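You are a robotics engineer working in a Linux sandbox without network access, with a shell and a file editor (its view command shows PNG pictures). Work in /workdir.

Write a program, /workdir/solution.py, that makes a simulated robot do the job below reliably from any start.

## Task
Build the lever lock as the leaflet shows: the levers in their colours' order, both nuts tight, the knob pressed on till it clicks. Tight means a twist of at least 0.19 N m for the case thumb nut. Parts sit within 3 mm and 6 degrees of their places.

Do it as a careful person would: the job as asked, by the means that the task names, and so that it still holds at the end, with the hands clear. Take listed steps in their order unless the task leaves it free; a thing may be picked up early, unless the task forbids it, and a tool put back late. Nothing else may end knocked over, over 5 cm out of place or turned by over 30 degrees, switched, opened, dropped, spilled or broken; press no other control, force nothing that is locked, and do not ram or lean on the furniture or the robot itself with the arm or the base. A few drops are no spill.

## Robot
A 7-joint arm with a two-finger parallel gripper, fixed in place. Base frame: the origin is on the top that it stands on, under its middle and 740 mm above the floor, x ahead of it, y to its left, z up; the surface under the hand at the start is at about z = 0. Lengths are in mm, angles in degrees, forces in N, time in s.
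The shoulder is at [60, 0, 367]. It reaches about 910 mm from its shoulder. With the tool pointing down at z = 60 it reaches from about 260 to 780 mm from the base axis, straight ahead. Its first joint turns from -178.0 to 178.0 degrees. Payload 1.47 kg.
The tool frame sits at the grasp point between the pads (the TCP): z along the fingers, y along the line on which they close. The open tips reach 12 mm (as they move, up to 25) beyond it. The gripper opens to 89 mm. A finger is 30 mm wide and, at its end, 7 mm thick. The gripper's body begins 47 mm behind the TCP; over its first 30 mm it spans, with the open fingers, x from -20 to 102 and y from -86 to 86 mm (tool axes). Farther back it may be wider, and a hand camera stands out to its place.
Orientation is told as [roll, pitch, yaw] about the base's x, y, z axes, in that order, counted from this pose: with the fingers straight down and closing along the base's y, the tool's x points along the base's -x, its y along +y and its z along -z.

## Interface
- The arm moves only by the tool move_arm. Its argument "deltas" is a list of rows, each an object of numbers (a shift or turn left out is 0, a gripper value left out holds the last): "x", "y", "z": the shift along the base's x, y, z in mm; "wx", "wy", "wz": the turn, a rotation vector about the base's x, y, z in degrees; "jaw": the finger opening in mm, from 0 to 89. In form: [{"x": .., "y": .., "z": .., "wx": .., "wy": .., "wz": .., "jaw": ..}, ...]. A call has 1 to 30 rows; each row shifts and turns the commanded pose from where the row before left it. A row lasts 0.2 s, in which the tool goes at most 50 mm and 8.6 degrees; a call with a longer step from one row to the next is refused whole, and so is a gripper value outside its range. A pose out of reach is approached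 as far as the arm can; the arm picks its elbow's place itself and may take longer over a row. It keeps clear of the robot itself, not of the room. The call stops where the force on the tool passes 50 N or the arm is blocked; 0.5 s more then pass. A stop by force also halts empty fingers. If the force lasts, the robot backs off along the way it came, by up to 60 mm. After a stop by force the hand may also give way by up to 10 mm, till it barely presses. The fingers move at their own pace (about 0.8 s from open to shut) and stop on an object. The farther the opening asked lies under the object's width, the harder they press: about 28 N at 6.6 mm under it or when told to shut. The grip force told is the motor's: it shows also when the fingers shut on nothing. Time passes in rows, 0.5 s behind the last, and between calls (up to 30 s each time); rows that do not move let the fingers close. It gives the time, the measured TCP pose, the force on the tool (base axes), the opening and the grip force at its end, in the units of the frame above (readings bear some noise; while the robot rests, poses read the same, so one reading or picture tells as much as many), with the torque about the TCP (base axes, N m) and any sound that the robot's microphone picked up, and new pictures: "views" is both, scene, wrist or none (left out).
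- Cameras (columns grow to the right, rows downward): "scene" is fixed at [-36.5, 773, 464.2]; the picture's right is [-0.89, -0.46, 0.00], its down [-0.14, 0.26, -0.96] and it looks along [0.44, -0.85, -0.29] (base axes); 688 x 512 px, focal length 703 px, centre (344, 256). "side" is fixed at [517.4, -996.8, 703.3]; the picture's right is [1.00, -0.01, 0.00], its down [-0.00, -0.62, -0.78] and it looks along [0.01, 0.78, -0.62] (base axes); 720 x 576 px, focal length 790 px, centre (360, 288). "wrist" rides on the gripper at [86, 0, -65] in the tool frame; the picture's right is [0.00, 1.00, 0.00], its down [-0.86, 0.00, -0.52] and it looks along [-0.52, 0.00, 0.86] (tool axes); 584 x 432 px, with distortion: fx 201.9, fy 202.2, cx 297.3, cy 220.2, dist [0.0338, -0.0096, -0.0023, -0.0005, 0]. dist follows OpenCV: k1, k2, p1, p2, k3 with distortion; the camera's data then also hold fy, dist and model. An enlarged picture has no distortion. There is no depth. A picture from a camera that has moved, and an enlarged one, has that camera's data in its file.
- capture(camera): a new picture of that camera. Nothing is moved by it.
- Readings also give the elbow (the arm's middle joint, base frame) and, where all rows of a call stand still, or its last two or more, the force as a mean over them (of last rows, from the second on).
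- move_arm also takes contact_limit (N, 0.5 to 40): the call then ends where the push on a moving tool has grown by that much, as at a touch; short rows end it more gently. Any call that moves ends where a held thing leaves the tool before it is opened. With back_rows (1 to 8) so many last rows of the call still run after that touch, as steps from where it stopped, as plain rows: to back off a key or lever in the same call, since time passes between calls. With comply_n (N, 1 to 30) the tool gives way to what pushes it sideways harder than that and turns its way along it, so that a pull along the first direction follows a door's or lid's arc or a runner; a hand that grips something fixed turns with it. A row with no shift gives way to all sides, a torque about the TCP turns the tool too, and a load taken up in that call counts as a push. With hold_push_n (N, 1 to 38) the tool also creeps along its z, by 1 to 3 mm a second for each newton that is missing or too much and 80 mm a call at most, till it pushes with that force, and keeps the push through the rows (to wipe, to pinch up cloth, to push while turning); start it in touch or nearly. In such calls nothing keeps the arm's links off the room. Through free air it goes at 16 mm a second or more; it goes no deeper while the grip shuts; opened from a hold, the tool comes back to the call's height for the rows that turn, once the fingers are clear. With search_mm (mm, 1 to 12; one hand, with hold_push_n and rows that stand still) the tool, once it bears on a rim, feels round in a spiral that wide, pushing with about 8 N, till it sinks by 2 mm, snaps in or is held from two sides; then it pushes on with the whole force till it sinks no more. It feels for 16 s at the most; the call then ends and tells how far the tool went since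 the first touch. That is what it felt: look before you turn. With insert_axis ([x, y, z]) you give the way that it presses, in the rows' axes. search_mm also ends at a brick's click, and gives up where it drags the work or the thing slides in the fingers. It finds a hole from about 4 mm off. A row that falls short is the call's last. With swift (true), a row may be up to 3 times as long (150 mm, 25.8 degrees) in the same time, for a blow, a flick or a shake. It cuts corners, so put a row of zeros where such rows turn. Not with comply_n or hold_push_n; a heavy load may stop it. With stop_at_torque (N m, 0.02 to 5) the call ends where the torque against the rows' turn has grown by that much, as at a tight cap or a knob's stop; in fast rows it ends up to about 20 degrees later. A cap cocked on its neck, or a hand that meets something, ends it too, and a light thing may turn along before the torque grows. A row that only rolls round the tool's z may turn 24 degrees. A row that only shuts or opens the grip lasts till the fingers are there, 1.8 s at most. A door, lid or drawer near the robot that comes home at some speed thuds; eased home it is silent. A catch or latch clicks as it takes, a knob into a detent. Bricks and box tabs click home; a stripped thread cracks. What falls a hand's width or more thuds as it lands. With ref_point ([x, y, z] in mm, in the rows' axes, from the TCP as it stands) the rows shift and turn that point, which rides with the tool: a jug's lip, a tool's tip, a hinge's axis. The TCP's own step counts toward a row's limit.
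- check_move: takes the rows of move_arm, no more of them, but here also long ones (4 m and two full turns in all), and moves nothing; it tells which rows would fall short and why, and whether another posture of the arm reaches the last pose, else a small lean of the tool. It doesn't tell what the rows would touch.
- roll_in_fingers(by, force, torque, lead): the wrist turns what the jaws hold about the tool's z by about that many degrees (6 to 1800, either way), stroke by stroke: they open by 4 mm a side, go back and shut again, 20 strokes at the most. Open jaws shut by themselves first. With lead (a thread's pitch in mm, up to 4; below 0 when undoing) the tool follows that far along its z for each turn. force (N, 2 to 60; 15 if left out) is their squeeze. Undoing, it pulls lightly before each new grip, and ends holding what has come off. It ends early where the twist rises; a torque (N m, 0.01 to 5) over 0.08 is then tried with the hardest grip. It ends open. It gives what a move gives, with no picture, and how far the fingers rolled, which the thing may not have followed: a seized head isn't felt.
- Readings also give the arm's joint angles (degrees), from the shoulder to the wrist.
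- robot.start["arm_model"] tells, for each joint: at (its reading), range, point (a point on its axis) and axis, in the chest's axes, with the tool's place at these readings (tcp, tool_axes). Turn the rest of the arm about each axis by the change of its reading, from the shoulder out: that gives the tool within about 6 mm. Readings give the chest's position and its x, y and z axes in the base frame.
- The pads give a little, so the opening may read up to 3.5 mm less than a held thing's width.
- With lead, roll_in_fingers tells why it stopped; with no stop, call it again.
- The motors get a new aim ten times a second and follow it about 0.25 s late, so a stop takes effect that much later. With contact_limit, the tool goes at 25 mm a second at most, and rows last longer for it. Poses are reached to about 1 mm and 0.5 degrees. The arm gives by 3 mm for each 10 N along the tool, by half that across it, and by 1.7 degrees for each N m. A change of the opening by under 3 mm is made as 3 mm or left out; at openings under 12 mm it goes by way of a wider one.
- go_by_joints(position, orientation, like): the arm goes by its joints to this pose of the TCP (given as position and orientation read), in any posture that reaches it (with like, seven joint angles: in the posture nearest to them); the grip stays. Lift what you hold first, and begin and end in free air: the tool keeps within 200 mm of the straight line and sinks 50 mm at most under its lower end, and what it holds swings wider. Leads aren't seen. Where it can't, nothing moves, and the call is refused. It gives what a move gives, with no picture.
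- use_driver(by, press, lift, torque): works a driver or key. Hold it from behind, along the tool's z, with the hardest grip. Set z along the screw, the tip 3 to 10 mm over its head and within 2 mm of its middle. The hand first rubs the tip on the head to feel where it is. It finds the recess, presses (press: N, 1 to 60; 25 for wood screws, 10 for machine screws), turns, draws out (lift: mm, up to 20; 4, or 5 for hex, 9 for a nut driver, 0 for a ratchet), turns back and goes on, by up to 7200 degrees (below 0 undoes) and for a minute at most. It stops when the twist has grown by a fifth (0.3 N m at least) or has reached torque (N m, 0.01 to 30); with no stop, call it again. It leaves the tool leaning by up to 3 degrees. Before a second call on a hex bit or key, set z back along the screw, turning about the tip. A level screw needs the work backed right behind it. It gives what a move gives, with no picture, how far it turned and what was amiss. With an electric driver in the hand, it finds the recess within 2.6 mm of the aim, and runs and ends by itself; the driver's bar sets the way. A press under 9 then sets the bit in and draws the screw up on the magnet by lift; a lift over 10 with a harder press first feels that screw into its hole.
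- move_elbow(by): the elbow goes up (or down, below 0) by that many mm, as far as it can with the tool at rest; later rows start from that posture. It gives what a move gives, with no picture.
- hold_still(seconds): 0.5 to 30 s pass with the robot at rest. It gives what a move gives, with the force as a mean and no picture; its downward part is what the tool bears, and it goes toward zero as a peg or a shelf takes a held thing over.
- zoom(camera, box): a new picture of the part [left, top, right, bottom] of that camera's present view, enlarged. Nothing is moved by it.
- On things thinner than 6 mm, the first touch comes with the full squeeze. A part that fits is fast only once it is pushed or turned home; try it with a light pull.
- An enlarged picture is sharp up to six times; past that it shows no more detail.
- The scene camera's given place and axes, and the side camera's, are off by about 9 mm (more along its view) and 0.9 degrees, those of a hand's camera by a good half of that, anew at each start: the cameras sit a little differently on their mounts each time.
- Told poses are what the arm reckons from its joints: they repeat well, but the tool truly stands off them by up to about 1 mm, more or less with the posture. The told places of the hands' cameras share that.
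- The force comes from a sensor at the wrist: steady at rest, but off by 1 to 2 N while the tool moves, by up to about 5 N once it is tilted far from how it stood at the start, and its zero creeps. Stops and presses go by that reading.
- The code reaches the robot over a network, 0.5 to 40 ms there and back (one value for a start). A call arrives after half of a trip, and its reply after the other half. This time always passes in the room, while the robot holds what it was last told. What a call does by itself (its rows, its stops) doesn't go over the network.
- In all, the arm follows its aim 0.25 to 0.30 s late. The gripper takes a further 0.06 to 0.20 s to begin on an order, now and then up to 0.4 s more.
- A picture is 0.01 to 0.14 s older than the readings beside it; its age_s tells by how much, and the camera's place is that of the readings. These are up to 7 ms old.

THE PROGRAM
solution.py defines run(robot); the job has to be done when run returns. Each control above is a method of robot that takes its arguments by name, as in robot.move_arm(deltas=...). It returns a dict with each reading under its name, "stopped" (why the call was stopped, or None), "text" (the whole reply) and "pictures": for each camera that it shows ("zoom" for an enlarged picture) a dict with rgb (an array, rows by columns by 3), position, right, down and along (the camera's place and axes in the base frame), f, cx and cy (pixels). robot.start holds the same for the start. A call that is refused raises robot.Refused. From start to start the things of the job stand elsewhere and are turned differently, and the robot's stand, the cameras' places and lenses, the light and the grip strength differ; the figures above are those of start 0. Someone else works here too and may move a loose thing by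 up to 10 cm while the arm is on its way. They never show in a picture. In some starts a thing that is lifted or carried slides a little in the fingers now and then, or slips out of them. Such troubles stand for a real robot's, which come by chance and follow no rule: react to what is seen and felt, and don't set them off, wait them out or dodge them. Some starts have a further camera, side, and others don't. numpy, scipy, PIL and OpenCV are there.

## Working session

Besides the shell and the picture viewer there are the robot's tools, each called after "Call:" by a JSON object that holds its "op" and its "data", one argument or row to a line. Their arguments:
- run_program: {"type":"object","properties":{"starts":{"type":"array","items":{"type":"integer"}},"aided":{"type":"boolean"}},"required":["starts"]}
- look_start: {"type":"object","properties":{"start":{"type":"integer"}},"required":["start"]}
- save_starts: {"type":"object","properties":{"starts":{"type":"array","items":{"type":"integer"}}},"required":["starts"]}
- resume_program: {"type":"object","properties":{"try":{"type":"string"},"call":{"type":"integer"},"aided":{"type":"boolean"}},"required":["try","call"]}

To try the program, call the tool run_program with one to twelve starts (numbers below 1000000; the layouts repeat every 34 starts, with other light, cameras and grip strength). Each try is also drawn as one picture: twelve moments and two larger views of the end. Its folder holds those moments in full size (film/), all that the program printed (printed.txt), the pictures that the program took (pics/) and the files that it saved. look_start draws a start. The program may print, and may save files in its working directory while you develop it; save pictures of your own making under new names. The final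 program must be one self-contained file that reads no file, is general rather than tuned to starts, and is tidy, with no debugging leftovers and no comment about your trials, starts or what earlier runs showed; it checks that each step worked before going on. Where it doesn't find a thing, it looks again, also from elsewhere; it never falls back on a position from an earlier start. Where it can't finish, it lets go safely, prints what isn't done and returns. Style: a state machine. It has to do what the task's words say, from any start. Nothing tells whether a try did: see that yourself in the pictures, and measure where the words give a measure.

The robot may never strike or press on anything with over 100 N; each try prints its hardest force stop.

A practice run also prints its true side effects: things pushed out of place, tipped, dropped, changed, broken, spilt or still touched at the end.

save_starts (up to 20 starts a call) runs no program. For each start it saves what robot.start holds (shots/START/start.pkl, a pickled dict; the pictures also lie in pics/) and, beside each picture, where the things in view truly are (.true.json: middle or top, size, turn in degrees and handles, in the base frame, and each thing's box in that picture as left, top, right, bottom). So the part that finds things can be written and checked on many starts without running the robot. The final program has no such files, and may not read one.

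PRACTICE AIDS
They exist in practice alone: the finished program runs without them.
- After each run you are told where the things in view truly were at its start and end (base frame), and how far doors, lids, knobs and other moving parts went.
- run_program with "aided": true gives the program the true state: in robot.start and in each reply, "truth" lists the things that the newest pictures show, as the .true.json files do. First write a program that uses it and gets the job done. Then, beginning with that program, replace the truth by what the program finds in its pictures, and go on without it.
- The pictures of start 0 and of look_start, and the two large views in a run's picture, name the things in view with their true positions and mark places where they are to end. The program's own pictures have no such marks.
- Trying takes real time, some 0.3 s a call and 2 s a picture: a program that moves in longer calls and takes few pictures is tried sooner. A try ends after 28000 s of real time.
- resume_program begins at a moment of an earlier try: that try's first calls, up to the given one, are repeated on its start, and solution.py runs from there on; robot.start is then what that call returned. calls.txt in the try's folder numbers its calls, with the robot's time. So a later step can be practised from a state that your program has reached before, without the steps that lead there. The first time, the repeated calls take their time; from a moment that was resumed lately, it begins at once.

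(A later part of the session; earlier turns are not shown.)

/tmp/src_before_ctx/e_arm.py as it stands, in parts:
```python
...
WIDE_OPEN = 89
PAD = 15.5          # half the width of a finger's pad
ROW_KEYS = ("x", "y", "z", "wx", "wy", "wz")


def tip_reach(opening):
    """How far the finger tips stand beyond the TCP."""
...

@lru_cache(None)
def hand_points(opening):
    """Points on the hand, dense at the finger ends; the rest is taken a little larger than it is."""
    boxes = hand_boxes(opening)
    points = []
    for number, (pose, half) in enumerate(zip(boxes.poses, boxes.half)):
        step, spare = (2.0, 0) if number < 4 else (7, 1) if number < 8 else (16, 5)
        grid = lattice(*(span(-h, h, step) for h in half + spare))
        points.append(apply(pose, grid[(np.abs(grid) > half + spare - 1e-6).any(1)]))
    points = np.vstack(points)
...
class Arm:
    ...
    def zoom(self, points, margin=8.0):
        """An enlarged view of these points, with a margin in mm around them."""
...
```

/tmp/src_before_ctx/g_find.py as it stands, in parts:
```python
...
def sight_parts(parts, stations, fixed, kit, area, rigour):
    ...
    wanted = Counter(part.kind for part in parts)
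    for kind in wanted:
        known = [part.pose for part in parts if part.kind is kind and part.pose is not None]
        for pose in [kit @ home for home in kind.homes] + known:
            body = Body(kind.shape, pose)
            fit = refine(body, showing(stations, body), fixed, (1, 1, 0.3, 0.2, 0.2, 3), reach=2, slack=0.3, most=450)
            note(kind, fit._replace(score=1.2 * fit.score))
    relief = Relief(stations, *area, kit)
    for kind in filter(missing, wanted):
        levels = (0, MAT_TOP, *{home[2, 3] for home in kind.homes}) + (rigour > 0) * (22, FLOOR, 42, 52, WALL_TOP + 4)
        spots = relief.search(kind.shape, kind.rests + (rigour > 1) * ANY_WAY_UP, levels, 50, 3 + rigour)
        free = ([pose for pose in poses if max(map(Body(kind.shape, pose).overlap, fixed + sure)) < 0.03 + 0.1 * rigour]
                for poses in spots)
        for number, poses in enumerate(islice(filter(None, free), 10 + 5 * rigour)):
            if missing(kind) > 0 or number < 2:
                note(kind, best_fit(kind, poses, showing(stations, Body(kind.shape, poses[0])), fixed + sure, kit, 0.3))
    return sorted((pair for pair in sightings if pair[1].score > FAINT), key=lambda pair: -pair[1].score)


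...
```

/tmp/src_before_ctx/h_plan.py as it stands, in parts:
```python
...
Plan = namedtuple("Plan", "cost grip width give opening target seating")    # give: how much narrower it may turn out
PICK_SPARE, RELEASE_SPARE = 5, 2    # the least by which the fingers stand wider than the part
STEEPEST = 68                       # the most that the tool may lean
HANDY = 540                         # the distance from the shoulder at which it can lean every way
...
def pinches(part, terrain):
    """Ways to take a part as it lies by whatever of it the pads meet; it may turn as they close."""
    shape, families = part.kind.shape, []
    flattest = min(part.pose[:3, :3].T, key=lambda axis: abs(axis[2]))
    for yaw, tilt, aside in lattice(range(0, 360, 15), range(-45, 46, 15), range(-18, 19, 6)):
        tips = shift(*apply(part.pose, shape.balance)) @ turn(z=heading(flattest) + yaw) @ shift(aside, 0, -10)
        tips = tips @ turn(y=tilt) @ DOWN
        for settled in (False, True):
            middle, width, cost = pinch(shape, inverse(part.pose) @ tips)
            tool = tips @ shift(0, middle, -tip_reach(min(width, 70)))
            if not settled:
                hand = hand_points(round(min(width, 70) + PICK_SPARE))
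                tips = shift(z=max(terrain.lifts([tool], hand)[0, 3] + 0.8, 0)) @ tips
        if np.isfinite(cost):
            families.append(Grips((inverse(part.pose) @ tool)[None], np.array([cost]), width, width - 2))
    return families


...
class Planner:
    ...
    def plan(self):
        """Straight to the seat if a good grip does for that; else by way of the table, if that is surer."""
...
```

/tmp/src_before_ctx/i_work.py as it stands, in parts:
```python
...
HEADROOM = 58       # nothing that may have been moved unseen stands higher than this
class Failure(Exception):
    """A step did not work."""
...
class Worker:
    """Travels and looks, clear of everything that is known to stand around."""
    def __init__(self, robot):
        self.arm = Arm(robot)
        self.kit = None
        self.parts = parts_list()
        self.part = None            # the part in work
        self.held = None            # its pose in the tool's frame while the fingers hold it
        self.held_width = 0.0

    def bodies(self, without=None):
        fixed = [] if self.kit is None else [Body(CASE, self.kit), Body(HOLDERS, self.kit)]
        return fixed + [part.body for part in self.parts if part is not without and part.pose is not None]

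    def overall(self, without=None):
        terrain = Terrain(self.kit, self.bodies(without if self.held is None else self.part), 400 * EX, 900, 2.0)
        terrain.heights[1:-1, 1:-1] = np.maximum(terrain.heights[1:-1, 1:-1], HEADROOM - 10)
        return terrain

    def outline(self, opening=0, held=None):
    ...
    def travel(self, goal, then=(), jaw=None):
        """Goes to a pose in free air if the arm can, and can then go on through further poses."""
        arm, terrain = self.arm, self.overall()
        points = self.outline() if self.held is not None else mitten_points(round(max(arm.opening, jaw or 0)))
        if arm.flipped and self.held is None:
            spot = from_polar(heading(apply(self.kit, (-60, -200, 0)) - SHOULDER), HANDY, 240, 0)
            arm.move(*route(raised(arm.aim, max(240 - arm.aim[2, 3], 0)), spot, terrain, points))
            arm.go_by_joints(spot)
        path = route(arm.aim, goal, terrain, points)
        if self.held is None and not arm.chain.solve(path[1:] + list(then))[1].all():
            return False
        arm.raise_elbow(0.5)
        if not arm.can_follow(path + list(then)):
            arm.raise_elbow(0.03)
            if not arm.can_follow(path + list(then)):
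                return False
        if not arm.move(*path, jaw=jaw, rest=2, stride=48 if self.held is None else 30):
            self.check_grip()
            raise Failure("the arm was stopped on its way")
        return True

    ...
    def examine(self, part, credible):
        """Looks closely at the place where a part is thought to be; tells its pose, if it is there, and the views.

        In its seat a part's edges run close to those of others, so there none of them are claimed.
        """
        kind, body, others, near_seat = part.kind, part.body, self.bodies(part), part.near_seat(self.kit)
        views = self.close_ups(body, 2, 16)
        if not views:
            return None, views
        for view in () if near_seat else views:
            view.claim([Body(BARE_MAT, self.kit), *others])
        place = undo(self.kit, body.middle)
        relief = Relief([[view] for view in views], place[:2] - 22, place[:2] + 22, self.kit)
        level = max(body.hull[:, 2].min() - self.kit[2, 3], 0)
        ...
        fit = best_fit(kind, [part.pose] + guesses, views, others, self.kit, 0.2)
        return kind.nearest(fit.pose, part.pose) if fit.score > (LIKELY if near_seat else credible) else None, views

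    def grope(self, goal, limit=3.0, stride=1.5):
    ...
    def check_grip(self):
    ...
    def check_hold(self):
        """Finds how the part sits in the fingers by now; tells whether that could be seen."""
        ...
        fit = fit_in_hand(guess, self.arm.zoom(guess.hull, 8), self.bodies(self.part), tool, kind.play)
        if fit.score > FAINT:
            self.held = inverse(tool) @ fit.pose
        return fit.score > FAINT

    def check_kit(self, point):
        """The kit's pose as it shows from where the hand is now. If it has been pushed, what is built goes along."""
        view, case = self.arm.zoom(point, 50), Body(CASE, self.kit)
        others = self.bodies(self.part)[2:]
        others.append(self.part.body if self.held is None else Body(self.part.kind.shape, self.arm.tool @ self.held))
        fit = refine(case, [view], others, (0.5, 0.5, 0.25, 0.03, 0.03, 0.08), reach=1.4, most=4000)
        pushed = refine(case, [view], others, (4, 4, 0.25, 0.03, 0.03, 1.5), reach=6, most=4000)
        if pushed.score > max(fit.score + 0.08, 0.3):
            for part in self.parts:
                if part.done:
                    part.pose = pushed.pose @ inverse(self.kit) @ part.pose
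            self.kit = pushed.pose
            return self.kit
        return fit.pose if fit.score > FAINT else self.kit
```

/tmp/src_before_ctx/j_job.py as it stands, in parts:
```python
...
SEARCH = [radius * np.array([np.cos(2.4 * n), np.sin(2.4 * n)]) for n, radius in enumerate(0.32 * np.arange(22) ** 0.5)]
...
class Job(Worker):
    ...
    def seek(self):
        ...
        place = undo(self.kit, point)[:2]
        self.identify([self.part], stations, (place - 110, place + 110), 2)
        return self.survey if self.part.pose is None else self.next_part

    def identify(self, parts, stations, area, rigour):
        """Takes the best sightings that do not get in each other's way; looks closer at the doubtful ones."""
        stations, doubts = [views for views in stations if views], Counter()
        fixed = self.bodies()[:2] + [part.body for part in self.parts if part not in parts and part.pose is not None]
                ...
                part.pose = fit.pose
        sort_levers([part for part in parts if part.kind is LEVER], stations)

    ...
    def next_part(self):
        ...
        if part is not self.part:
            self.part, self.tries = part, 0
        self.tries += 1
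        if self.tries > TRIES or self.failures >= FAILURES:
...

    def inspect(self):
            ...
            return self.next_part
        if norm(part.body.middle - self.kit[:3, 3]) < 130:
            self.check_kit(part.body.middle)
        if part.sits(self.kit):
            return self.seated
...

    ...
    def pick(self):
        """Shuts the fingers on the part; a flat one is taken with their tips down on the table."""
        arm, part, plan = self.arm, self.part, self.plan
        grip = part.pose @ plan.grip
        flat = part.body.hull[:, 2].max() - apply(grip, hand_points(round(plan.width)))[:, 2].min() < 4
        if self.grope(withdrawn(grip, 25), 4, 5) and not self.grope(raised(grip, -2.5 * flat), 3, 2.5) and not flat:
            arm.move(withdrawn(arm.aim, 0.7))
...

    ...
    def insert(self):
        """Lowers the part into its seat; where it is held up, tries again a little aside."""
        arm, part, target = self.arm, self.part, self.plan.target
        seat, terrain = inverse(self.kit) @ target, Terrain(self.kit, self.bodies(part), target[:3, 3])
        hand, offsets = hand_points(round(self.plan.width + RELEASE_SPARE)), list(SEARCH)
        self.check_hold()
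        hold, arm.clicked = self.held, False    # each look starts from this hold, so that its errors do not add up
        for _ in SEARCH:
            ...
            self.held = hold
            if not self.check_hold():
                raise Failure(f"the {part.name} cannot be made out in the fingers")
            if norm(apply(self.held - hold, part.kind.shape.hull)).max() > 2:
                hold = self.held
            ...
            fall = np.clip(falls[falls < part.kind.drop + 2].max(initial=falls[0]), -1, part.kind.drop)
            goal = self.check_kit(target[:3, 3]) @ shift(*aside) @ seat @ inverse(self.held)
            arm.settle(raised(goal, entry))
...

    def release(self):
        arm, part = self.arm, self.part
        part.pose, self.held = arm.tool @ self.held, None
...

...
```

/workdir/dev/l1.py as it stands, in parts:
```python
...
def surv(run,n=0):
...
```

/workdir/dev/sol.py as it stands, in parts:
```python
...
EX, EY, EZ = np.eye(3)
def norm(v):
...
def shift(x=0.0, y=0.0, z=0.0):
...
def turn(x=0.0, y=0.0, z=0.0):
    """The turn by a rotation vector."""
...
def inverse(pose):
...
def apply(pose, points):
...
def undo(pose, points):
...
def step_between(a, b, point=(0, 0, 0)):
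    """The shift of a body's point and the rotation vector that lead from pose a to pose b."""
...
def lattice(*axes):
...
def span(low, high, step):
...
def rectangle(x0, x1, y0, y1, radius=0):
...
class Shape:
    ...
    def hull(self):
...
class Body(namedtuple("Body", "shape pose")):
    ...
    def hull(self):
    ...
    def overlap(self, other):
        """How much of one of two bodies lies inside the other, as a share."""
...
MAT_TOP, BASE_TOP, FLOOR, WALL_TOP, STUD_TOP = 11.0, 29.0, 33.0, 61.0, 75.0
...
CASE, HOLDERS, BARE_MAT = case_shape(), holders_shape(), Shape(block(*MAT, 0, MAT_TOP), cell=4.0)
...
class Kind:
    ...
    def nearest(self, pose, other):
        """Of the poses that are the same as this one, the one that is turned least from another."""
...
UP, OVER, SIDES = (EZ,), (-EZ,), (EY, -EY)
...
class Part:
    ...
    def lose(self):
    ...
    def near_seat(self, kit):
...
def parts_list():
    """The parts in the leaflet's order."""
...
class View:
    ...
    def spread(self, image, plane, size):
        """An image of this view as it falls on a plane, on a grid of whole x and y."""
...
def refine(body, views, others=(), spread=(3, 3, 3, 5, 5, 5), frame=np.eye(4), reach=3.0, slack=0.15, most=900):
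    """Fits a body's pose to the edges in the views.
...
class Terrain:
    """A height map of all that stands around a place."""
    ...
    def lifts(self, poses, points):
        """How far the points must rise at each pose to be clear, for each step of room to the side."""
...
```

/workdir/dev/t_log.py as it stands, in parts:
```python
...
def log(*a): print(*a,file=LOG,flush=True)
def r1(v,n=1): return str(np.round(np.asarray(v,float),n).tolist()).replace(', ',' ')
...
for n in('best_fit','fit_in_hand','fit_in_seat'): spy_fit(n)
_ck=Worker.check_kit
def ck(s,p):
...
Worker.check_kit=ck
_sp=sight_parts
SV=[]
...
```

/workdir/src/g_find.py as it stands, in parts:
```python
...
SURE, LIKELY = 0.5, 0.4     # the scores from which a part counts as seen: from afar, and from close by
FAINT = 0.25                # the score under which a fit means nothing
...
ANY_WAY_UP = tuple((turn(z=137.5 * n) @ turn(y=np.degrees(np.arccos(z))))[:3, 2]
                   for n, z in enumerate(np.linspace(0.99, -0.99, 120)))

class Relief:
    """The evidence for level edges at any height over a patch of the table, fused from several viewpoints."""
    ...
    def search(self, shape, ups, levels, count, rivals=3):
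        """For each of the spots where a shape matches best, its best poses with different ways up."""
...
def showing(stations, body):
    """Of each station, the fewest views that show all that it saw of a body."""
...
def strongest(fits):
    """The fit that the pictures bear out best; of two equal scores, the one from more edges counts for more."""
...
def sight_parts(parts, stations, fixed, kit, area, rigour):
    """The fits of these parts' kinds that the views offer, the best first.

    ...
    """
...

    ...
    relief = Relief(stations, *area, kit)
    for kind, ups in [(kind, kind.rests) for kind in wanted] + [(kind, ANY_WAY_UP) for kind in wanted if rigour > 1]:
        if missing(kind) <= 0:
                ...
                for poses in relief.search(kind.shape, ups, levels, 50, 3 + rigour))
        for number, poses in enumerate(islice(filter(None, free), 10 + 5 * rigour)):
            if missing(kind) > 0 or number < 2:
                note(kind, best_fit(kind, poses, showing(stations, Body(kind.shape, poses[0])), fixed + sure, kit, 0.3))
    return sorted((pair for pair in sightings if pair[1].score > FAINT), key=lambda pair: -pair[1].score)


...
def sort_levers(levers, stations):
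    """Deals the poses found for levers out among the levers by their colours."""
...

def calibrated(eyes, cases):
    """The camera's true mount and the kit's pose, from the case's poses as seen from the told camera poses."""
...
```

```bash
cd /workdir; dev/E <<'E'
sub('src/g_find.py','def calibrated(eyes, cases):','''def fit_case(kit, views, others):
    """Fits the case very near the pose that it is known to have."""
    return refine(Body(CASE, kit), views, others, (0.5, 0.5, 0.25, 0.03, 0.03, 0.08), reach=1.4, most=4000)


def pushed_case(kit, stations, others):
    """The kit's new pose if the views show clearly that it has been pushed, else None."""
    views = showing(stations, Body(CASE, kit))
    old = fit_case(kit, views, others)
    if old.seen < 400:
        return None
    (found,), = Relief(stations, (-60, -60), (90, 60), kit).search(CASE, UP, (MAT_TOP,), 1)
    new = strongest(refine(Body(CASE, guess), views, others, (4, 4, 0.25, 0.03, 0.03, 1.5), reach=6, most=4000)
                    for guess in (kit, found))
    return new.pose if new.score > max(old.score + 0.06, FAINT) and new.seen > 400 else None


def calibrated(eyes, cases):''')
E
sleep 420; cat dev/o1.txt;  grep -v "^.. 50" dev/o2.txt
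```

```text
   50 1 dead bolt [-148, -81, 31] 0 6s 0.66@-148,-79,30/0 0.38@-148,-83,30/0
   50 2 red lever [-127, 50, 19] 11 2s 0.56@-127,50,19/169 0.27@-252,110,20/0
   50 3 yellow lever [-116, -26, 25] 10 1s 0.62@-117,-24,25/10 0.28@-252,-121,20/0
   50 4 green lever [-144, 85, 13] 0 1s 0.58@-145,86,12/179 0.27@-252,-4,20/0
   50 5 blue lever [-180, -88, 15] 13 43s 0.53@-180,-86,15/166 0.53@-180,-86,15/166
   50 6 white lever [-213, 1, 19] 11 2s 0.65@-213,2,19/10
   50 9 follower [137, -8, 22] 90 25s 0.53@137,-7,22/90 0.53@137,-7,22/90
   50 10 curtain [151, -80, 20] 90 33s 0.47@151,-79,19/89 0.46@188,-166,8/86
   50 11 latch bolt [-140, 41, 20] 0 2s 0.56@-140,41,19/0
   50 12 keep [237, -136, 27] 0 5s 0.57@237,-136,27/0
   50 15 cover [226, 66, 27] 0 1s 0.55@226,67,27/0
   50 16 first nut [85, -184, 7] 180 2s 0.56@85,-183,6/179
   50 18 spindle [47, -120, 41] 0 1s 0.67@46,-119,40/0
   50 19 knob [241, -20, 33] 0 26s 0.50@241,-20,32/0 0.50@241,-20,32/0
XX 50 20 key [25, -13, 78] 79 43s 0.38@-5,64,63/129 0.38@73,67,38/79 0.38@25,-11,77/78 0.36@-21,62,73/137
   53 1 dead bolt [-141, -79, 31] 0 4s 0.69@-141,-79,31/0
   53 2 red lever [-108, 28, 23] 19 27s 0.63@-108,28,24/18 0.31@-251,110,20/0
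   53 8 yellow lever [-242, -63, 20] 0 2s 0.65@-243,-63,21/0 0.35@-251,111,20/0
   53 9 green lever [-235, 108, 20] 0 2s 0.60@-235,107,20/179 0.30@-251,-5,20/0
   53 10 blue lever [-243, -119, 20] 0 2s 0.62@-243,-119,21/0 0.31@-250,-119,20/0
   53 11 white lever [-88, -4, 41] 58 37s 0.50@-88,-4,42/121 0.42@-49,-68,26/94
   53 32 follower [259, -91, 19] 90 2s 0.64@259,-91,20/90
   53 33 curtain [41, -4, 44] 101 42s 0.49@40,-4,44/78 0.48@40,-3,45/78
   53 44 latch bolt [-117, 56, 20] 0 2s 0.59@-118,55,20/0
   53 45 keep [256, -232, 16] 180 5s 0.60@254,-231,16/179
   53 46 cover [241, 70, 27] 0 1s 0.73@240,70,27/0
XX 53 47 first nut [-27, -114, 18] 0 20s 0.52@-8,-162,13/136 0.51@-8,-162,13/135 0.33@-7,-168,11/27
   53 48 second nut [-28, -105, 18] 0 2s 0.76@-28,-105,17/0
   53 49 spindle [2, -13, 79] 71 30s 0.45@1,-13,79/71 0.25@4,131,20/102
   53 56 knob [304, -128, 32] 173 2s 0.59@303,-128,32/173
XX 53 57 key [111, -122, 53] 3 39s 0.31@102,-127,54/15 0.29@110,-118,53/0 0.26@166,-158,11/79
   55 1 dead bolt [-148, -83, 31] 0 1s 0.80@-148,-83,31/0
   55 2 red lever [-194, 50, 17] 8 2s 0.67@-192,49,18/7 0.28@-250,110,20/0
   55 3 yellow lever [-170, -45, 16] 15 1s 0.67@-170,-45,16/165 0.28@-251,-5,21/0
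   55 6 green lever [-121, 71, 21] 15 1s 0.63@-121,70,22/165 0.32@-252,-121,20/0
   55 7 blue lever [-194, -93, 16] 7 2s 0.61@-194,-94,16/173 0.27@-251,-5,21/0
   55 8 white lever [-245, -4, 20] 0 2s 0.63@-245,-3,21/0 0.30@-251,-4,20/0
XX 55 9 follower [376, -131, 8] 90 5s 0.57@387,-135,9/76 0.54@376,-133,7/97 0.50@379,-118,7/98
   55 10 curtain [206, -77, 20] 90 2s 0.60@205,-78,20/90
   55 11 latch bolt [17, 36, 56] 15 3s 0.57@17,35,57/14
   55 12 keep [165, -147, 27] 0 70s 0.53@164,-147,27/0 0.53@164,-147,27/0
   55 13 cover [234, 69, 27] 0 1s 0.62@233,66,27/0
   55 14 first nut [62, -171, 7] 0 1s 0.70@61,-172,7/0
   55 15 second nut [-56, -119, 18] 0 2s 0.70@-56,-118,17/0
   55 16 spindle [38, -78, 36] 38 26s 0.55@37,-79,36/38 0.29@36,-60,62/143
   55 17 knob [234, -124, 32] 173 1s 0.58@233,-125,31/173
   55 18 key [111, -119, 53] 0 1s 0.64@110,-119,53/0
   56 1 dead bolt [-144, -79, 31] 0 4s 0.72@-144,-78,31/0
   56 2 red lever [-157, 46, 21] 15 2s 0.56@-157,46,22/164 0.29@-251,-4,20/0
   56 22 yellow lever [-123, -26, 18] 9 1s 0.64@-124,-25,18/8 0.29@-251,-121,20/0
   56 23 green lever [-246, 113, 20] 0 2s 0.65@-246,112,20/179 0.32@-252,112,20/0
   56 24 blue lever [-164, -73, 13] 0 2s 0.64@-164,-72,12/0 0.27@-250,-4,21/0
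   56 25 white lever [-205, 7, 18] 9 2s 0.71@-204,6,18/171
   56 26 follower [143, -16, 19] 90 2s 0.60@142,-16,19/90
   56 27 curtain [161, -49, 20] 90 39s 0.50@161,-48,19/91 0.48@161,-48,19/88
   56 28 latch bolt [-149, 69, 20] 0 2s 0.61@-149,68,20/0
   56 29 keep [301, -337, 15] 90 5s 0.68@300,-337,14/89
   56 30 cover [231, 66, 27] 0 1s 0.63@230,66,27/0
   56 31 first nut [-39, -242, 7] 0 2s 0.76@-39,-241,7/0
   56 32 second nut [-102, -115, 18] 0 2s 0.62@-102,-115,17/0
   56 33 spindle [46, -120, 41] 0 1s 0.67@45,-119,40/0
   56 34 knob [288, -55, 33] 0 27s 0.49@287,-54,33/0 0.49@287,-54,33/0
   56 35 key [36, -10, 77] 80 38s 0.44@35,-9,76/78 0.39@14,-15,77/80
   57 1 dead bolt [-125, -57, 24] 90 3s 0.63@-125,-57,24/89
   57 2 red lever [-237, 53, 20] 0 2s 0.59@-237,53,20/0 0.31@-251,111,20/0
   57 3 yellow lever [-118, -47, 22] 16 26s 0.62@-117,-46,22/16
   57 5 green lever [-178, 127, 12] 1 2s 0.64@-177,128,12/179 0.29@-251,-4,20/0
   57 17 blue lever [-200, -99, 13] 0 2s 0.61@-199,-98,13/179 0.50@-251,-4,20/0
   57 18 white lever [-152, 5, 18] 24 1s 0.68@-152,5,17/23
   57 20 follower [276, -82, 19] 90 2s 0.59@277,-80,19/90 0.34@140,-73,24/111
   57 21 curtain [287, -191, 9] 90 39s 0.46@289,-189,6/91 0.45@289,-189,6/89
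   57 24 latch bolt [102, -150, 36] 173 2s 0.63@103,-149,36/173
   57 33 keep [131, -322, 27] 0 74s 0.39@131,-321,27/0 0.39@131,-321,27/0
XX 57 61 cover [219, -110, 28] 7 66s 0.31@221,-101,31/173 0.29@219,-109,26/0 0.28@54,-4,68/84
XX 57 77 first nut [-106, -292, 7] 0 16s 0.64@2,-326,6/179 0.47@1,-325,7/15 0.37@168,-187,10/84 0.37@167,-190,11/94
XX 57 78 second nut [-85, -229, 13] 137 16s 0.29@-31,-231,11/95 0.26@-23,-135,24/90
XX 57 111 knob [212, -154, 38] 130 23s 
   60 1 dead bolt [-126, -51, 24] 90 3s 0.64@-125,-51,24/90
   60 2 red lever [-133, 36, 20] 12 1s 0.63@-131,36,20/12 0.25@-250,-5,20/0
   60 3 yellow lever [-198, -59, 17] 8 1s 0.70@-197,-58,18/8 0.30@-251,-4,21/0
   60 4 green lever [-195, 99, 17] 8 1s 0.59@-195,99,17/8 0.29@-251,-4,20/0
   60 5 blue lever [-246, -120, 21] 0 1s 0.59@-245,-119,20/0 0.31@-251,-119,20/0
   60 6 white lever [-232, -3, 20] 0 1s 0.55@-231,-2,21/179
   60 7 follower [192, -84, 25] 0 1s 0.63@193,-83,24/0
   60 8 curtain [166, -70, 23] 0 2s 0.65@166,-69,23/0
   60 9 latch bolt [-144, 69, 20] 0 2s 0.63@-143,69,20/0
   60 10 cover [225, 65, 27] 0 1s 0.61@224,66,26/0
XX 60 11 first nut [74, -182, 7] 0 1s 0.74@-4,-202,6/0
   60 14 second nut [-31, -103, 18] 180 1s 0.55@-29,-102,18/179
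XX 60 36 knob [206, -8, 32] 173 19s 
```

```bash
cd /workdir; dev/E <<'E'
sub('src/g_find.py','np.linspace(0.99, -0.99, 120)','np.linspace(1, -1, 120)')
cut('src/g_find.py','    for kind, ups in [(kind, kind.rests)','        for number, poses in enumerate(islice','''    for kind in filter(missing, wanted):
        levels = (0, MAT_TOP, *{home[2, 3] for home in kind.homes}) + (rigour > 0) * (22, FLOOR, 42, 52, WALL_TOP + 4)
        spots = relief.search(kind.shape, ANY_WAY_UP if rigour > 1 else kind.rests, levels, 50, 3 + rigour)
        free = ([pose for pose in poses if max(map(Body(kind.shape, pose).overlap, fixed + sure)) < 0.03 + 0.1 * rigour]
                for poses in spots)
''')
sub('src/g_find.py','''    """The fits of these parts' kinds that the views offer, the best first.''','''    """The fits of these parts' kinds that the views offer.''',
'    return sorted((pair for pair in sightings if pair[1].score > FAINT), key=lambda pair: -pair[1].score)','    return [(kind, fit) for kind, fit in sightings if fit.score > FAINT]')

sub('src/h_plan.py','''                hand = hand_points(round(min(width, 70) + PICK_SPARE))
                tips = shift(z=max(terrain.lifts([tool], hand)[0, 3] + 0.8, 0)) @ tips''','''                tips = shift(z=max(terrain.lifts([tool], jaw_points(round(min(width, 70))))[0, 3] + 0.8, 0)) @ tips''')
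sub('src/e_arm.py','''@lru_cache(None)
def hand_hull(''','''@lru_cache(None)
def jaw_points(width):
    """Points on the hand as it stands around a thing of this width, and across the gap between the tips."""
    gap = lattice(span(-PAD, PAD, 3), span(-width / 2, width / 2, 3), (tip_reach(width),))
    return np.vstack([hand_points(width + PICK_SPARE), gap])


@lru_cache(None)
def hand_hull(''','''PAD = 15.5          # half the width of a finger's pad
''','''PAD = 15.5          # half the width of a finger's pad
PICK_SPARE, RELEASE_SPARE = 5, 2    # the least by which the fingers stand wider than a part
''')
sub('src/h_plan.py','''PICK_SPARE, RELEASE_SPARE = 5, 2    # the least by which the fingers stand wider than the part
''','')

sub('src/i_work.py','''        self.held_width = 0.0
''','''        self.held_width = 0.0
        self.wary = False           # whether something may stand or hang in the way unseen
        self.mirages = []           # the bodies that a close look has not borne out
''','''    def overall(self, without=None):
        terrain = Terrain(self.kit, self.bodies(without if self.held is None else self.part), 400 * EX, 900, 2.0)
        terrain.heights[1:-1, 1:-1] = np.maximum(terrain.heights[1:-1, 1:-1], HEADROOM - 10)
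        return terrain
''','''    def part_bodies(self):
        """The parts whose poses are known, the one in the fingers too."""
        if self.held is None:
            return self.bodies()[2:]
        return self.bodies(self.part)[2:] + [Body(self.part.kind.shape, self.arm.tool @ self.held)]

    def overall(self, without=None):
        terrain = Terrain(self.kit, self.bodies(without if self.held is None else self.part), 400 * EX, 900, 2.0)
        lowest = HEADROOM - 10 + self.wary * (30 if self.held is None else 2 * self.part.kind.shape.radius + 30)
        terrain.heights[1:-1, 1:-1] = np.maximum(terrain.heights[1:-1, 1:-1], lowest)
        return terrain
''','''            self.check_grip()
            raise Failure("the arm was stopped on its way")''','''            self.check_grip()
            self.wary = True
            raise Failure("the arm was stopped on its way")''',
'''        return kind.nearest(fit.pose, part.pose) if fit.score > (LIKELY if near_seat else credible) else None, views
''','''        if fit.score > (LIKELY if near_seat else credible):
            return kind.nearest(fit.pose, part.pose), views
        self.mirages.append(body)
        return None, views
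''')
cut('src/i_work.py','        if fit.score > FAINT:\n            self.held = inverse(tool)',None,'''        if fit.score > FAINT:
            self.held = inverse(tool) @ fit.pose
        else:
            self.wary = True
        return fit.score > FAINT

    def kit_near(self, point):
        """The kit's pose as it shows around a point from where the hand is now."""
        fit = fit_case(self.kit, [self.arm.zoom(point, 50)], self.part_bodies())
        return fit.pose if fit.score > FAINT else self.kit

    def follow_case(self, stations=None):
        """Looks whether the case has been pushed; the mat and what lies on it have then gone along."""
        stations = stations or [[self.arm.zoom(apply(self.kit, CASE.hull))]]
        kit = pushed_case(self.kit, stations, self.part_bodies())
        if kit is not None:
            for part in self.parts:
                if part.pose is not None and part.body.hull[:, 2].min() > self.kit[2, 3] + MAT_TOP / 2:
                    part.pose = kit @ inverse(self.kit) @ part.pose
            self.kit = self.arm.chain.kit = kit
''')

cut('src/j_job.py','        self.identify([self.part], stations, (place - 110','        return self.survey if self.part.pose','''        for rigour in (1, 2):
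            if self.part.pose is None:
                self.identify([self.part], stations, (place - 110, place + 110), rigour)
''')
cut('src/j_job.py','        stations, doubts = [views for','        sort_levers([part for part in parts','''        def merit(sighting):
            body = Body(sighting[0].shape, sighting[1].pose)
            alike = sum(other.shape is body.shape and norm(other.middle - body.middle) < 8 for other in self.mirages)
            return sighting[1].score * 0.85 ** alike

        stations, doubts = [views for views in stations if views], Counter()
        if not stations:
            raise Failure("the work place cannot be looked at")
        self.follow_case(stations)
        fixed = self.bodies()[:2] + [part.body for part in self.parts if part not in parts and part.pose is not None]
        sightings = sorted(sight_parts(parts, stations, fixed, self.kit, area, rigour), key=merit, reverse=True)
        for part in parts:
            part.lose()
        for kind, fit in sightings:
            part = next((part for part in parts if part.kind is kind and part.pose is None), None)
            if part is None or any(Body(kind.shape, fit.pose).overlap(other) > 0.06 for other in self.bodies()):
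                continue
            if merit((kind, fit)) >= SURE:
                part.pose = fit.pose
            elif doubts[kind] < 4:
                doubts[kind] += 1
                part.pose = fit.pose
                part.pose, _ = self.examine(part, self.credible)
''')
sub('src/j_job.py','''            self.part, self.tries = part, 0
''','''            self.part, self.tries, self.wary = part, 0, False
''','''        if norm(part.body.middle - self.kit[:3, 3]) < 130:
            self.check_kit(part.body.middle)
''','''        if part.near_seat(self.kit):
            self.follow_case()
            part.pose = pose
''',
'''        """Shuts the fingers on the part; a flat one is taken with their tips down on the table."""''',
'''        """Shuts the fingers on the part; where they would have little of it, they go down till they touch."""''',
'''        flat = part.body.hull[:, 2].max() - apply(grip, hand_points(round(plan.width)))[:, 2].min() < 4
''','''        x, _, z = undo(plan.grip, part.kind.shape.skin).T
        bite = np.minimum(PAD - np.abs(x), tip_reach(plan.width) - z).max()
        flat = bite < 5 and (part.kind.drop > 2.5 or not plan.seating)
''',
'''        arm, part, target = self.arm, self.part, self.plan.target
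        seat, terrain = inverse(self.kit) @ target, Terrain(self.kit, self.bodies(part), target[:3, 3])
        hand, offsets = hand_points(round(self.plan.width + RELEASE_SPARE)), list(SEARCH)
        self.check_hold()
''','''        arm, part, seat = self.arm, self.part, inverse(self.kit) @ self.plan.target
        self.see_hold()
        self.follow_case()
        target = self.kit @ seat
        terrain = Terrain(self.kit, self.bodies(part), target[:3, 3])
        hand, offsets = hand_points(round(self.plan.width + RELEASE_SPARE)), list(SEARCH)
''','''            if not self.check_hold():
                raise Failure(f"the {part.name} cannot be made out in the fingers")
''','''            self.see_hold()
''','self.check_kit(target[:3, 3])','self.kit_near(target[:3, 3])',
'''    def release(self):
''','''    def see_hold(self):
        if not self.check_hold():
            raise Failure(f"the {self.part.name} cannot be made out in the fingers")

    def release(self):
''')
cut('dev/t_log.py','_ck=Worker.check_kit','_sp=sight_parts','''_ck=Worker.kit_near
def ck(s,p):
    k=s.kit;o=_ck(s,p);log('  kit moved',r1((apply(o,undo(k,p))-p)@k[:3,:3],2),'(none)' if o is k else '');return o
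Worker.kit_near=ck
_pc=pushed_case
def pushed_case(kit,st,others):
    t=time.time();o=_pc(kit,st,others);f=fit_case(kit,showing(st,Body(CASE,kit)),others)
    log('  case %.2f seen %d %.1fs'%(f.score,f.seen,time.time()-t),'' if o is None else 'PUSHED '+r1(step_between(kit,o)));return o
''')
E
cd dev; python3 build.py; cat > q4.py <<'E'
# pushed_case with a falsified kit
from l1 import *
SH=[CASE,HOLDERS]+[p.kind.shape for p in parts_list()]
for run,vs in (('037_start55',(0,2,6,9,11,12,13,14,15,16,17,18)),('037_start56',(3,26,31,32,34,35)),('037_start50',(20,21,22)),('037_start57',(17,20,24,33,61,111))):
  for v in vs:
    kit,(names,fixed,area,th),st=surv(run,v);fx=[Body(SH[i],q) for i,q in fixed][2:];row=''
    for d in ((0,0,0),(2.5,1,0),(-8,6,2),(35,-20,-6)):
        k=kit@shift(*d[:2])@turn(z=d[2]);ot=[Body(b.shape,k@inverse(kit)@b.pose) for b in fx];t=time.time()
        f=fit_case(k,showing(st,Body(CASE,k)),ot);o=pushed_case(k,st,ot)
        row+=' | %.2f/%d '%(f.score,f.seen)+('none' if o is None else '%.1f,%.1f'%(norm(step_between(kit,o)[:3]),step_between(kit,o)[5]))
    print(run[-2:],v,names[0][:6],'%.1fs'%(time.time()-t),row,flush=True)
E
python3 q4.py
```

```text
2373 lines
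55 0 dead b 2.0s  | 0.44/6325 none | 0.21/6323 0.4,0.0 | 0.06/6000 0.4,0.0 | 0.06/7554 0.4,0.0
55 2 red le 0.0s  | 0.40/960 none | 0.09/930 0.5,0.0 | 0.07/1118 0.6,0.0 | 0.00/0 none
55 6 green  0.6s  | 0.46/2273 none | 0.19/2311 0.3,-0.0 | 0.05/1620 0.3,0.0 | 0.05/2075 0.3,-0.0
55 9 follow 0.0s  | 0.00/0 none | 0.00/0 none | 0.00/0 none | 0.00/0 none
55 11 latch  0.7s  | 0.41/2694 none | 0.16/2700 0.7,-0.0 | 0.05/2710 0.7,-0.0 | 0.05/2358 0.6,-0.1
55 12 keep 1.0s  | 0.42/938 none | 0.15/931 0.2,-0.1 | 0.05/778 none | 0.05/1857 none
55 13 cover 0.9s  | 0.47/1335 none | 0.19/1394 0.3,-0.2 | 0.05/1088 none | 0.05/1640 none
55 14 first  0.6s  | 0.39/293 none | 0.26/291 none | 0.06/246 none | 0.05/1143 none
55 15 second 0.5s  | 0.31/1315 none | 0.14/1235 0.1,0.0 | 0.05/1376 0.2,-0.0 | 0.05/1238 none
55 16 spindl 0.8s  | 0.31/2567 none | 0.16/2467 0.2,-0.2 | 0.05/3011 0.4,-0.2 | 0.05/1721 none
55 17 knob 1.1s  | 0.37/686 none | 0.18/718 0.4,-0.1 | 0.03/605 none | 0.04/1213 none
55 18 key 1.1s  | 0.32/1712 none | 0.13/1870 0.7,0.0 | 0.05/1600 none | 0.05/1933 none
56 3 red le 0.6s  | 0.49/2265 none | 0.17/2283 0.3,0.0 | 0.03/2384 0.3,0.0 | 0.03/793 0.2,-0.0
56 26 follow 1.2s  | 0.46/3148 none | 0.19/3638 0.5,-0.0 | 0.04/3341 0.5,-0.0 | 0.03/3969 0.6,-0.0
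56 31 first  0.0s  | 0.00/0 none | 0.00/0 none | 0.00/0 none | 0.00/0 none
56 32 second 0.7s  | 0.28/1669 none | 0.13/1648 0.4,-0.0 | 0.06/1620 0.3,-0.1 | 0.04/1366 0.3,-0.1
56 34 knob 0.2s  | 0.00/0 none | 0.18/50 none | 0.00/0 none | 0.02/213 none
56 35 key 1.1s  | 0.30/2160 none | 0.15/2111 0.4,-0.2 | 0.05/2117 none | 0.02/1951 0.4,-0.0
50 20 key 1.1s  | 0.27/2039 none | 0.17/1994 none | 0.04/1680 1.4,-0.2 | 0.03/2145 none
50 21 key 3.2s  | 0.21/3440 none | 0.19/3467 none | 0.06/3724 none | 0.05/4138 none
50 22 key 1.3s  | 0.26/2229 none | 0.13/2264 none | 0.05/2389 none | 0.02/2281 none
57 17 blue l 0.0s  | 0.36/648 none | 0.12/608 0.6,0.1 | 0.07/779 0.6,0.2 | 0.00/0 none
57 20 follow 1.1s  | 0.48/518 none | 0.17/540 0.7,-0.5 | 0.07/312 none | 0.04/1350 none
57 24 latch  0.9s  | 0.03/568 none | 0.04/570 none | 0.05/323 none | 0.03/1280 none
57 33 keep 0.0s  | 0.00/0 none | 0.00/0 none | 0.00/0 none | 0.00/0 none
57 61 cover 1.0s  | 0.04/1440 none | 0.04/1488 none | 0.03/1253 none | 0.04/1895 none
57 111 knob 1.5s  | 0.03/2162 68.9,-4.0 | 0.04/2164 68.9,-4.0 | 0.05/1819 68.9,-4.1 | 0.04/2050 68.9,-3.9
```

```bash
cd /workdir; dev/E <<'E'
cut('src/g_find.py','    if old.seen < 400:','def calibrated(','''    if old.seen < 600:
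        return None
    found = [pose for pose, in Relief(stations, (-70, -80), (110, 80), kit).search(CASE, UP, (MAT_TOP,), 2)]
    guesses = [kit] if old.score > FAINT else found + [kit @ shift(*by) for by in lattice(*[(-8, 0, 8)] * 2)]
    new = strongest(refine(Body(CASE, guess), views, others, (4, 4, 0.25, 0.03, 0.03, 1.5), reach=6, most=2000)
                    for guess in guesses)
    new = fit_case(new.pose, views, others)
    return new.pose if new.score > max(old.score + 0.06, 0.18) and new.seen > 600 else None


''')
sub('src/g_find.py','''    found = [pose for pose, in Relief(stations, (-70, -80), (110, 80), kit).search(CASE, UP, (MAT_TOP,), 2)]
    guesses = [kit] if old.score > FAINT else found + [kit @ shift(*by) for by in lattice(*[(-8, 0, 8)] * 2)]
''','''    guesses = [kit]
    if old.score < FAINT:
        guesses = [kit @ shift(*by) for by in lattice((-8, 0, 8), (-8, 0, 8))]
        guesses += [pose for pose, in Relief(stations, (-70, -80), (110, 80), kit).search(CASE, UP, (MAT_TOP,), 2)]
''')
E
cd dev; python3 build.py; sed -i "s/for run,vs in .*/for run,vs in (('037_start55',(12,13,15,16,17,18)),('037_start56',(32,35)),('037_start50',(20,21,22)),('037_start57',(21,22,23,24,25,26,34,35,61,62,111,112))):/" q4.py; python3 q4.py
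```

```text
2377 lines
55 12 keep 4.0s  | 0.42/938 none | 0.15/931 0.2,-0.1 | 0.05/778 0.2,-0.1 | 0.05/1857 none
55 13 cover 3.7s  | 0.47/1335 none | 0.19/1394 0.3,-0.2 | 0.05/1088 0.3,-0.2 | 0.05/1640 none
55 15 second 1.7s  | 0.31/1315 none | 0.14/1235 0.2,0.0 | 0.05/1376 0.2,-0.0 | 0.05/1238 0.3,0.1
55 16 spindl 3.6s  | 0.31/2567 none | 0.16/2467 0.2,-0.2 | 0.05/3011 0.4,-0.2 | 0.05/1721 0.2,-0.1
55 17 knob 4.6s  | 0.37/686 none | 0.18/718 0.4,-0.1 | 0.03/605 0.5,-0.0 | 0.04/1213 none
55 18 key 4.3s  | 0.32/1712 none | 0.13/1870 0.7,0.0 | 0.05/1600 0.7,-0.0 | 0.05/1933 none
56 32 second 2.5s  | 0.28/1669 none | 0.13/1648 0.6,-0.0 | 0.06/1620 0.5,-0.1 | 0.04/1366 0.4,-0.1
56 35 key 4.2s  | 0.30/2160 none | 0.15/2111 0.3,-0.2 | 0.05/2117 0.3,-0.2 | 0.02/1951 0.4,-0.1
50 20 key 4.3s  | 0.27/2039 none | 0.17/1994 1.5,-0.2 | 0.04/1680 1.5,-0.3 | 0.03/2145 1.5,-0.1
50 21 key 6.9s  | 0.21/3440 none | 0.19/3467 none | 0.06/3724 1.7,-0.1 | 0.05/4138 1.9,-0.1
50 22 key 3.1s  | 0.26/2229 none | 0.13/2264 1.0,-0.1 | 0.05/2389 1.0,-0.1 | 0.02/2281 1.2,-0.1
57 21 curtai 0.1s  | 0.00/0 none | 0.00/0 none | 0.00/0 none | 0.01/69 none
57 22 latch  0.0s  | 0.37/769 none | 0.12/359 none | 0.04/923 0.9,0.2 | 0.00/0 none
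57 23 latch  4.0s  | 0.44/3478 none | 0.19/3543 0.2,0.0 | 0.06/3348 0.2,0.0 | 0.04/3651 0.2,-0.0
57 24 latch  2.1s  | 0.03/568 none | 0.04/570 none | 0.05/323 none | 0.03/1280 none
57 25 latch  0.0s  | 0.00/0 none | 0.00/0 none | 0.00/0 none | 0.00/0 none
57 26 latch  0.0s  | 0.00/0 none | 0.00/0 none | 0.00/0 none | 0.00/0 none
57 34 keep 0.0s  | 0.00/0 none | 0.00/0 none | 0.00/0 none | 0.00/0 none
57 35 keep 4.7s  | 0.05/5627 none | 0.05/5643 none | 0.05/5454 none | 0.06/5887 none
57 61 cover 2.1s  | 0.04/1440 none | 0.04/1488 none | 0.03/1253 none | 0.04/1895 none
57 62 cover 3.4s  | 0.04/3272 none | 0.04/3213 none | 0.03/3306 none | 0.03/3465 none
57 111 knob 3.2s  | 0.03/2162 68.9,-4.0 | 0.04/2164 68.9,-4.0 | 0.05/1819 68.9,-4.1 | 0.04/2050 68.9,-3.9
57 112 knob 5.2s  | 0.04/5469 69.0,-4.1 | 0.04/5192 69.0,-4.1 | 0.04/5150 69.0,-4.2 | 0.05/5605 69.0,-4.2
```

```bash
cd /workdir; dev/E <<'E'
cut('src/g_find.py','def pushed_case(','def calibrated(','''def pushed_case(kit, stations, others):
    """The kit's new pose if the views show clearly that it has been pushed, else None."""
    def fitted(guess):
        views = showing(stations, Body(CASE, guess))
        rough = refine(Body(CASE, guess), views, others, (4, 4, 0.25, 0.03, 0.03, 1.5), reach=6, most=2000)
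        return fit_case(rough.pose, views, others)

    old, guesses = fit_case(kit, showing(stations, Body(CASE, kit)), others), [kit]
    if old.seen < 600:
        return None
    if old.score < FAINT:
        guesses = [kit @ shift(*by) for by in lattice((-8, 0, 8), (-8, 0, 8))]
        guesses += [pose for pose, in Relief(stations, (-100, -120), (140, 120), kit).search(CASE, UP, (MAT_TOP,), 5)]
    new = strongest(map(fitted, guesses))
    return new.pose if new.score > max(old.score + 0.06, 0.18) and new.seen > 600 else None


''')
E
cd dev; python3 build.py; sed -i "s/for run,vs in .*/for run,vs in (('037_start55',(12,13,17,18)),('037_start50',(20,21,22)),('037_start57',(24,27,28,29,30,35,36,61,62,111,112))):/" q4.py; python3 q4.py
```

```text
2378 lines
55 12 keep 5.2s  | 0.42/938 none | 0.15/931 0.2,-0.1 | 0.05/778 0.2,-0.1 | 0.05/1857 none
55 13 cover 5.1s  | 0.47/1335 none | 0.19/1394 0.3,-0.2 | 0.05/1088 0.3,-0.2 | 0.05/1640 none
55 17 knob 6.4s  | 0.37/686 none | 0.18/718 0.4,-0.1 | 0.03/605 0.5,-0.0 | 0.04/1213 none
55 18 key 5.8s  | 0.32/1712 none | 0.13/1870 0.7,0.0 | 0.05/1600 0.7,-0.0 | 0.05/1933 none
50 20 key 6.2s  | 0.27/2039 none | 0.17/1994 1.5,-0.3 | 0.04/1680 1.6,-0.1 | 0.03/2145 1.5,-0.1
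50 21 key 12.4s  | 0.21/3440 none | 0.19/3467 none | 0.06/3724 1.9,-0.1 | 0.05/4138 2.0,-0.1
50 22 key 6.3s  | 0.26/2229 none | 0.13/2264 1.0,-0.1 | 0.05/2389 1.0,-0.1 | 0.02/2281 none
57 24 latch  3.9s  | 0.03/568 none | 0.04/570 none | 0.05/323 none | 0.03/1280 none
57 27 keep 10.7s  | 0.04/5075 none | 0.04/5070 none | 0.04/4746 none | 0.05/5954 none
57 28 keep 9.3s  | 0.05/5520 none | 0.05/5542 none | 0.05/5242 none | 0.06/5430 none
57 29 keep 8.2s  | 0.05/2766 none | 0.04/2763 none | 0.03/3704 none | 0.06/3405 none
57 30 keep 14.2s  | 0.05/5318 none | 0.05/5345 none | 0.05/5125 none | 0.06/6126 none
57 35 keep 10.7s  | 0.05/5627 none | 0.05/5643 none | 0.05/5454 none | 0.06/5887 none
57 36 keep 0.0s  | 0.00/0 none | 0.00/0 none | 0.00/0 none | 0.00/0 none
57 61 cover 4.7s  | 0.04/1440 none | 0.04/1488 none | 0.03/1253 none | 0.04/1895 none
57 62 cover 5.8s  | 0.04/3272 none | 0.04/3213 none | 0.03/3306 none | 0.03/3465 none
57 111 knob 5.8s  | 0.03/2162 68.9,-4.0 | 0.04/2164 68.9,-4.0 | 0.05/1819 68.9,-4.0 | 0.04/2050 68.9,-4.0
57 112 knob 10.5s  | 0.04/5469 69.0,-4.1 | 0.04/5192 69.0,-4.1 | 0.04/5150 69.0,-4.1 | 0.05/5605 69.0,-4.2
```

```bash
cd /workdir/dev; cat > q5.py <<'E'
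from l1 import *
ims=[]
for v in (23,28,35,112):
    kit,_,st=surv('037_start57',v)
    plane=kit@shift(-250,-200,45);size=np.array([500,400]);acc=np.zeros((500,400,3));n=np.zeros((500,400,1))
    for s in st[3:5]+st[:1]+st[2:3]+st[5:6]:
      for w in s:
        m=w.spread(w.unscreened,plane,size)[...,None]*(n==0);acc+=w.spread(w.rgb,plane,size)*m;n+=m
    im=np.uint8(acc/np.maximum(n,1)).transpose(1,0,2)[::-1,:,::-1].copy()
    cv2.rectangle(im,(250-75,200-58),(250+75,200+58),(255,0,255));cv2.putText(im,'V%d'%v,(4,26),0,.8,(255,255,0),2);ims.append(im)
cv2.imwrite('s.png',np.vstack([np.hstack(ims[:2]),np.hstack(ims[2:])]))
E
python3 q5.py
```

```text
(no output)
```

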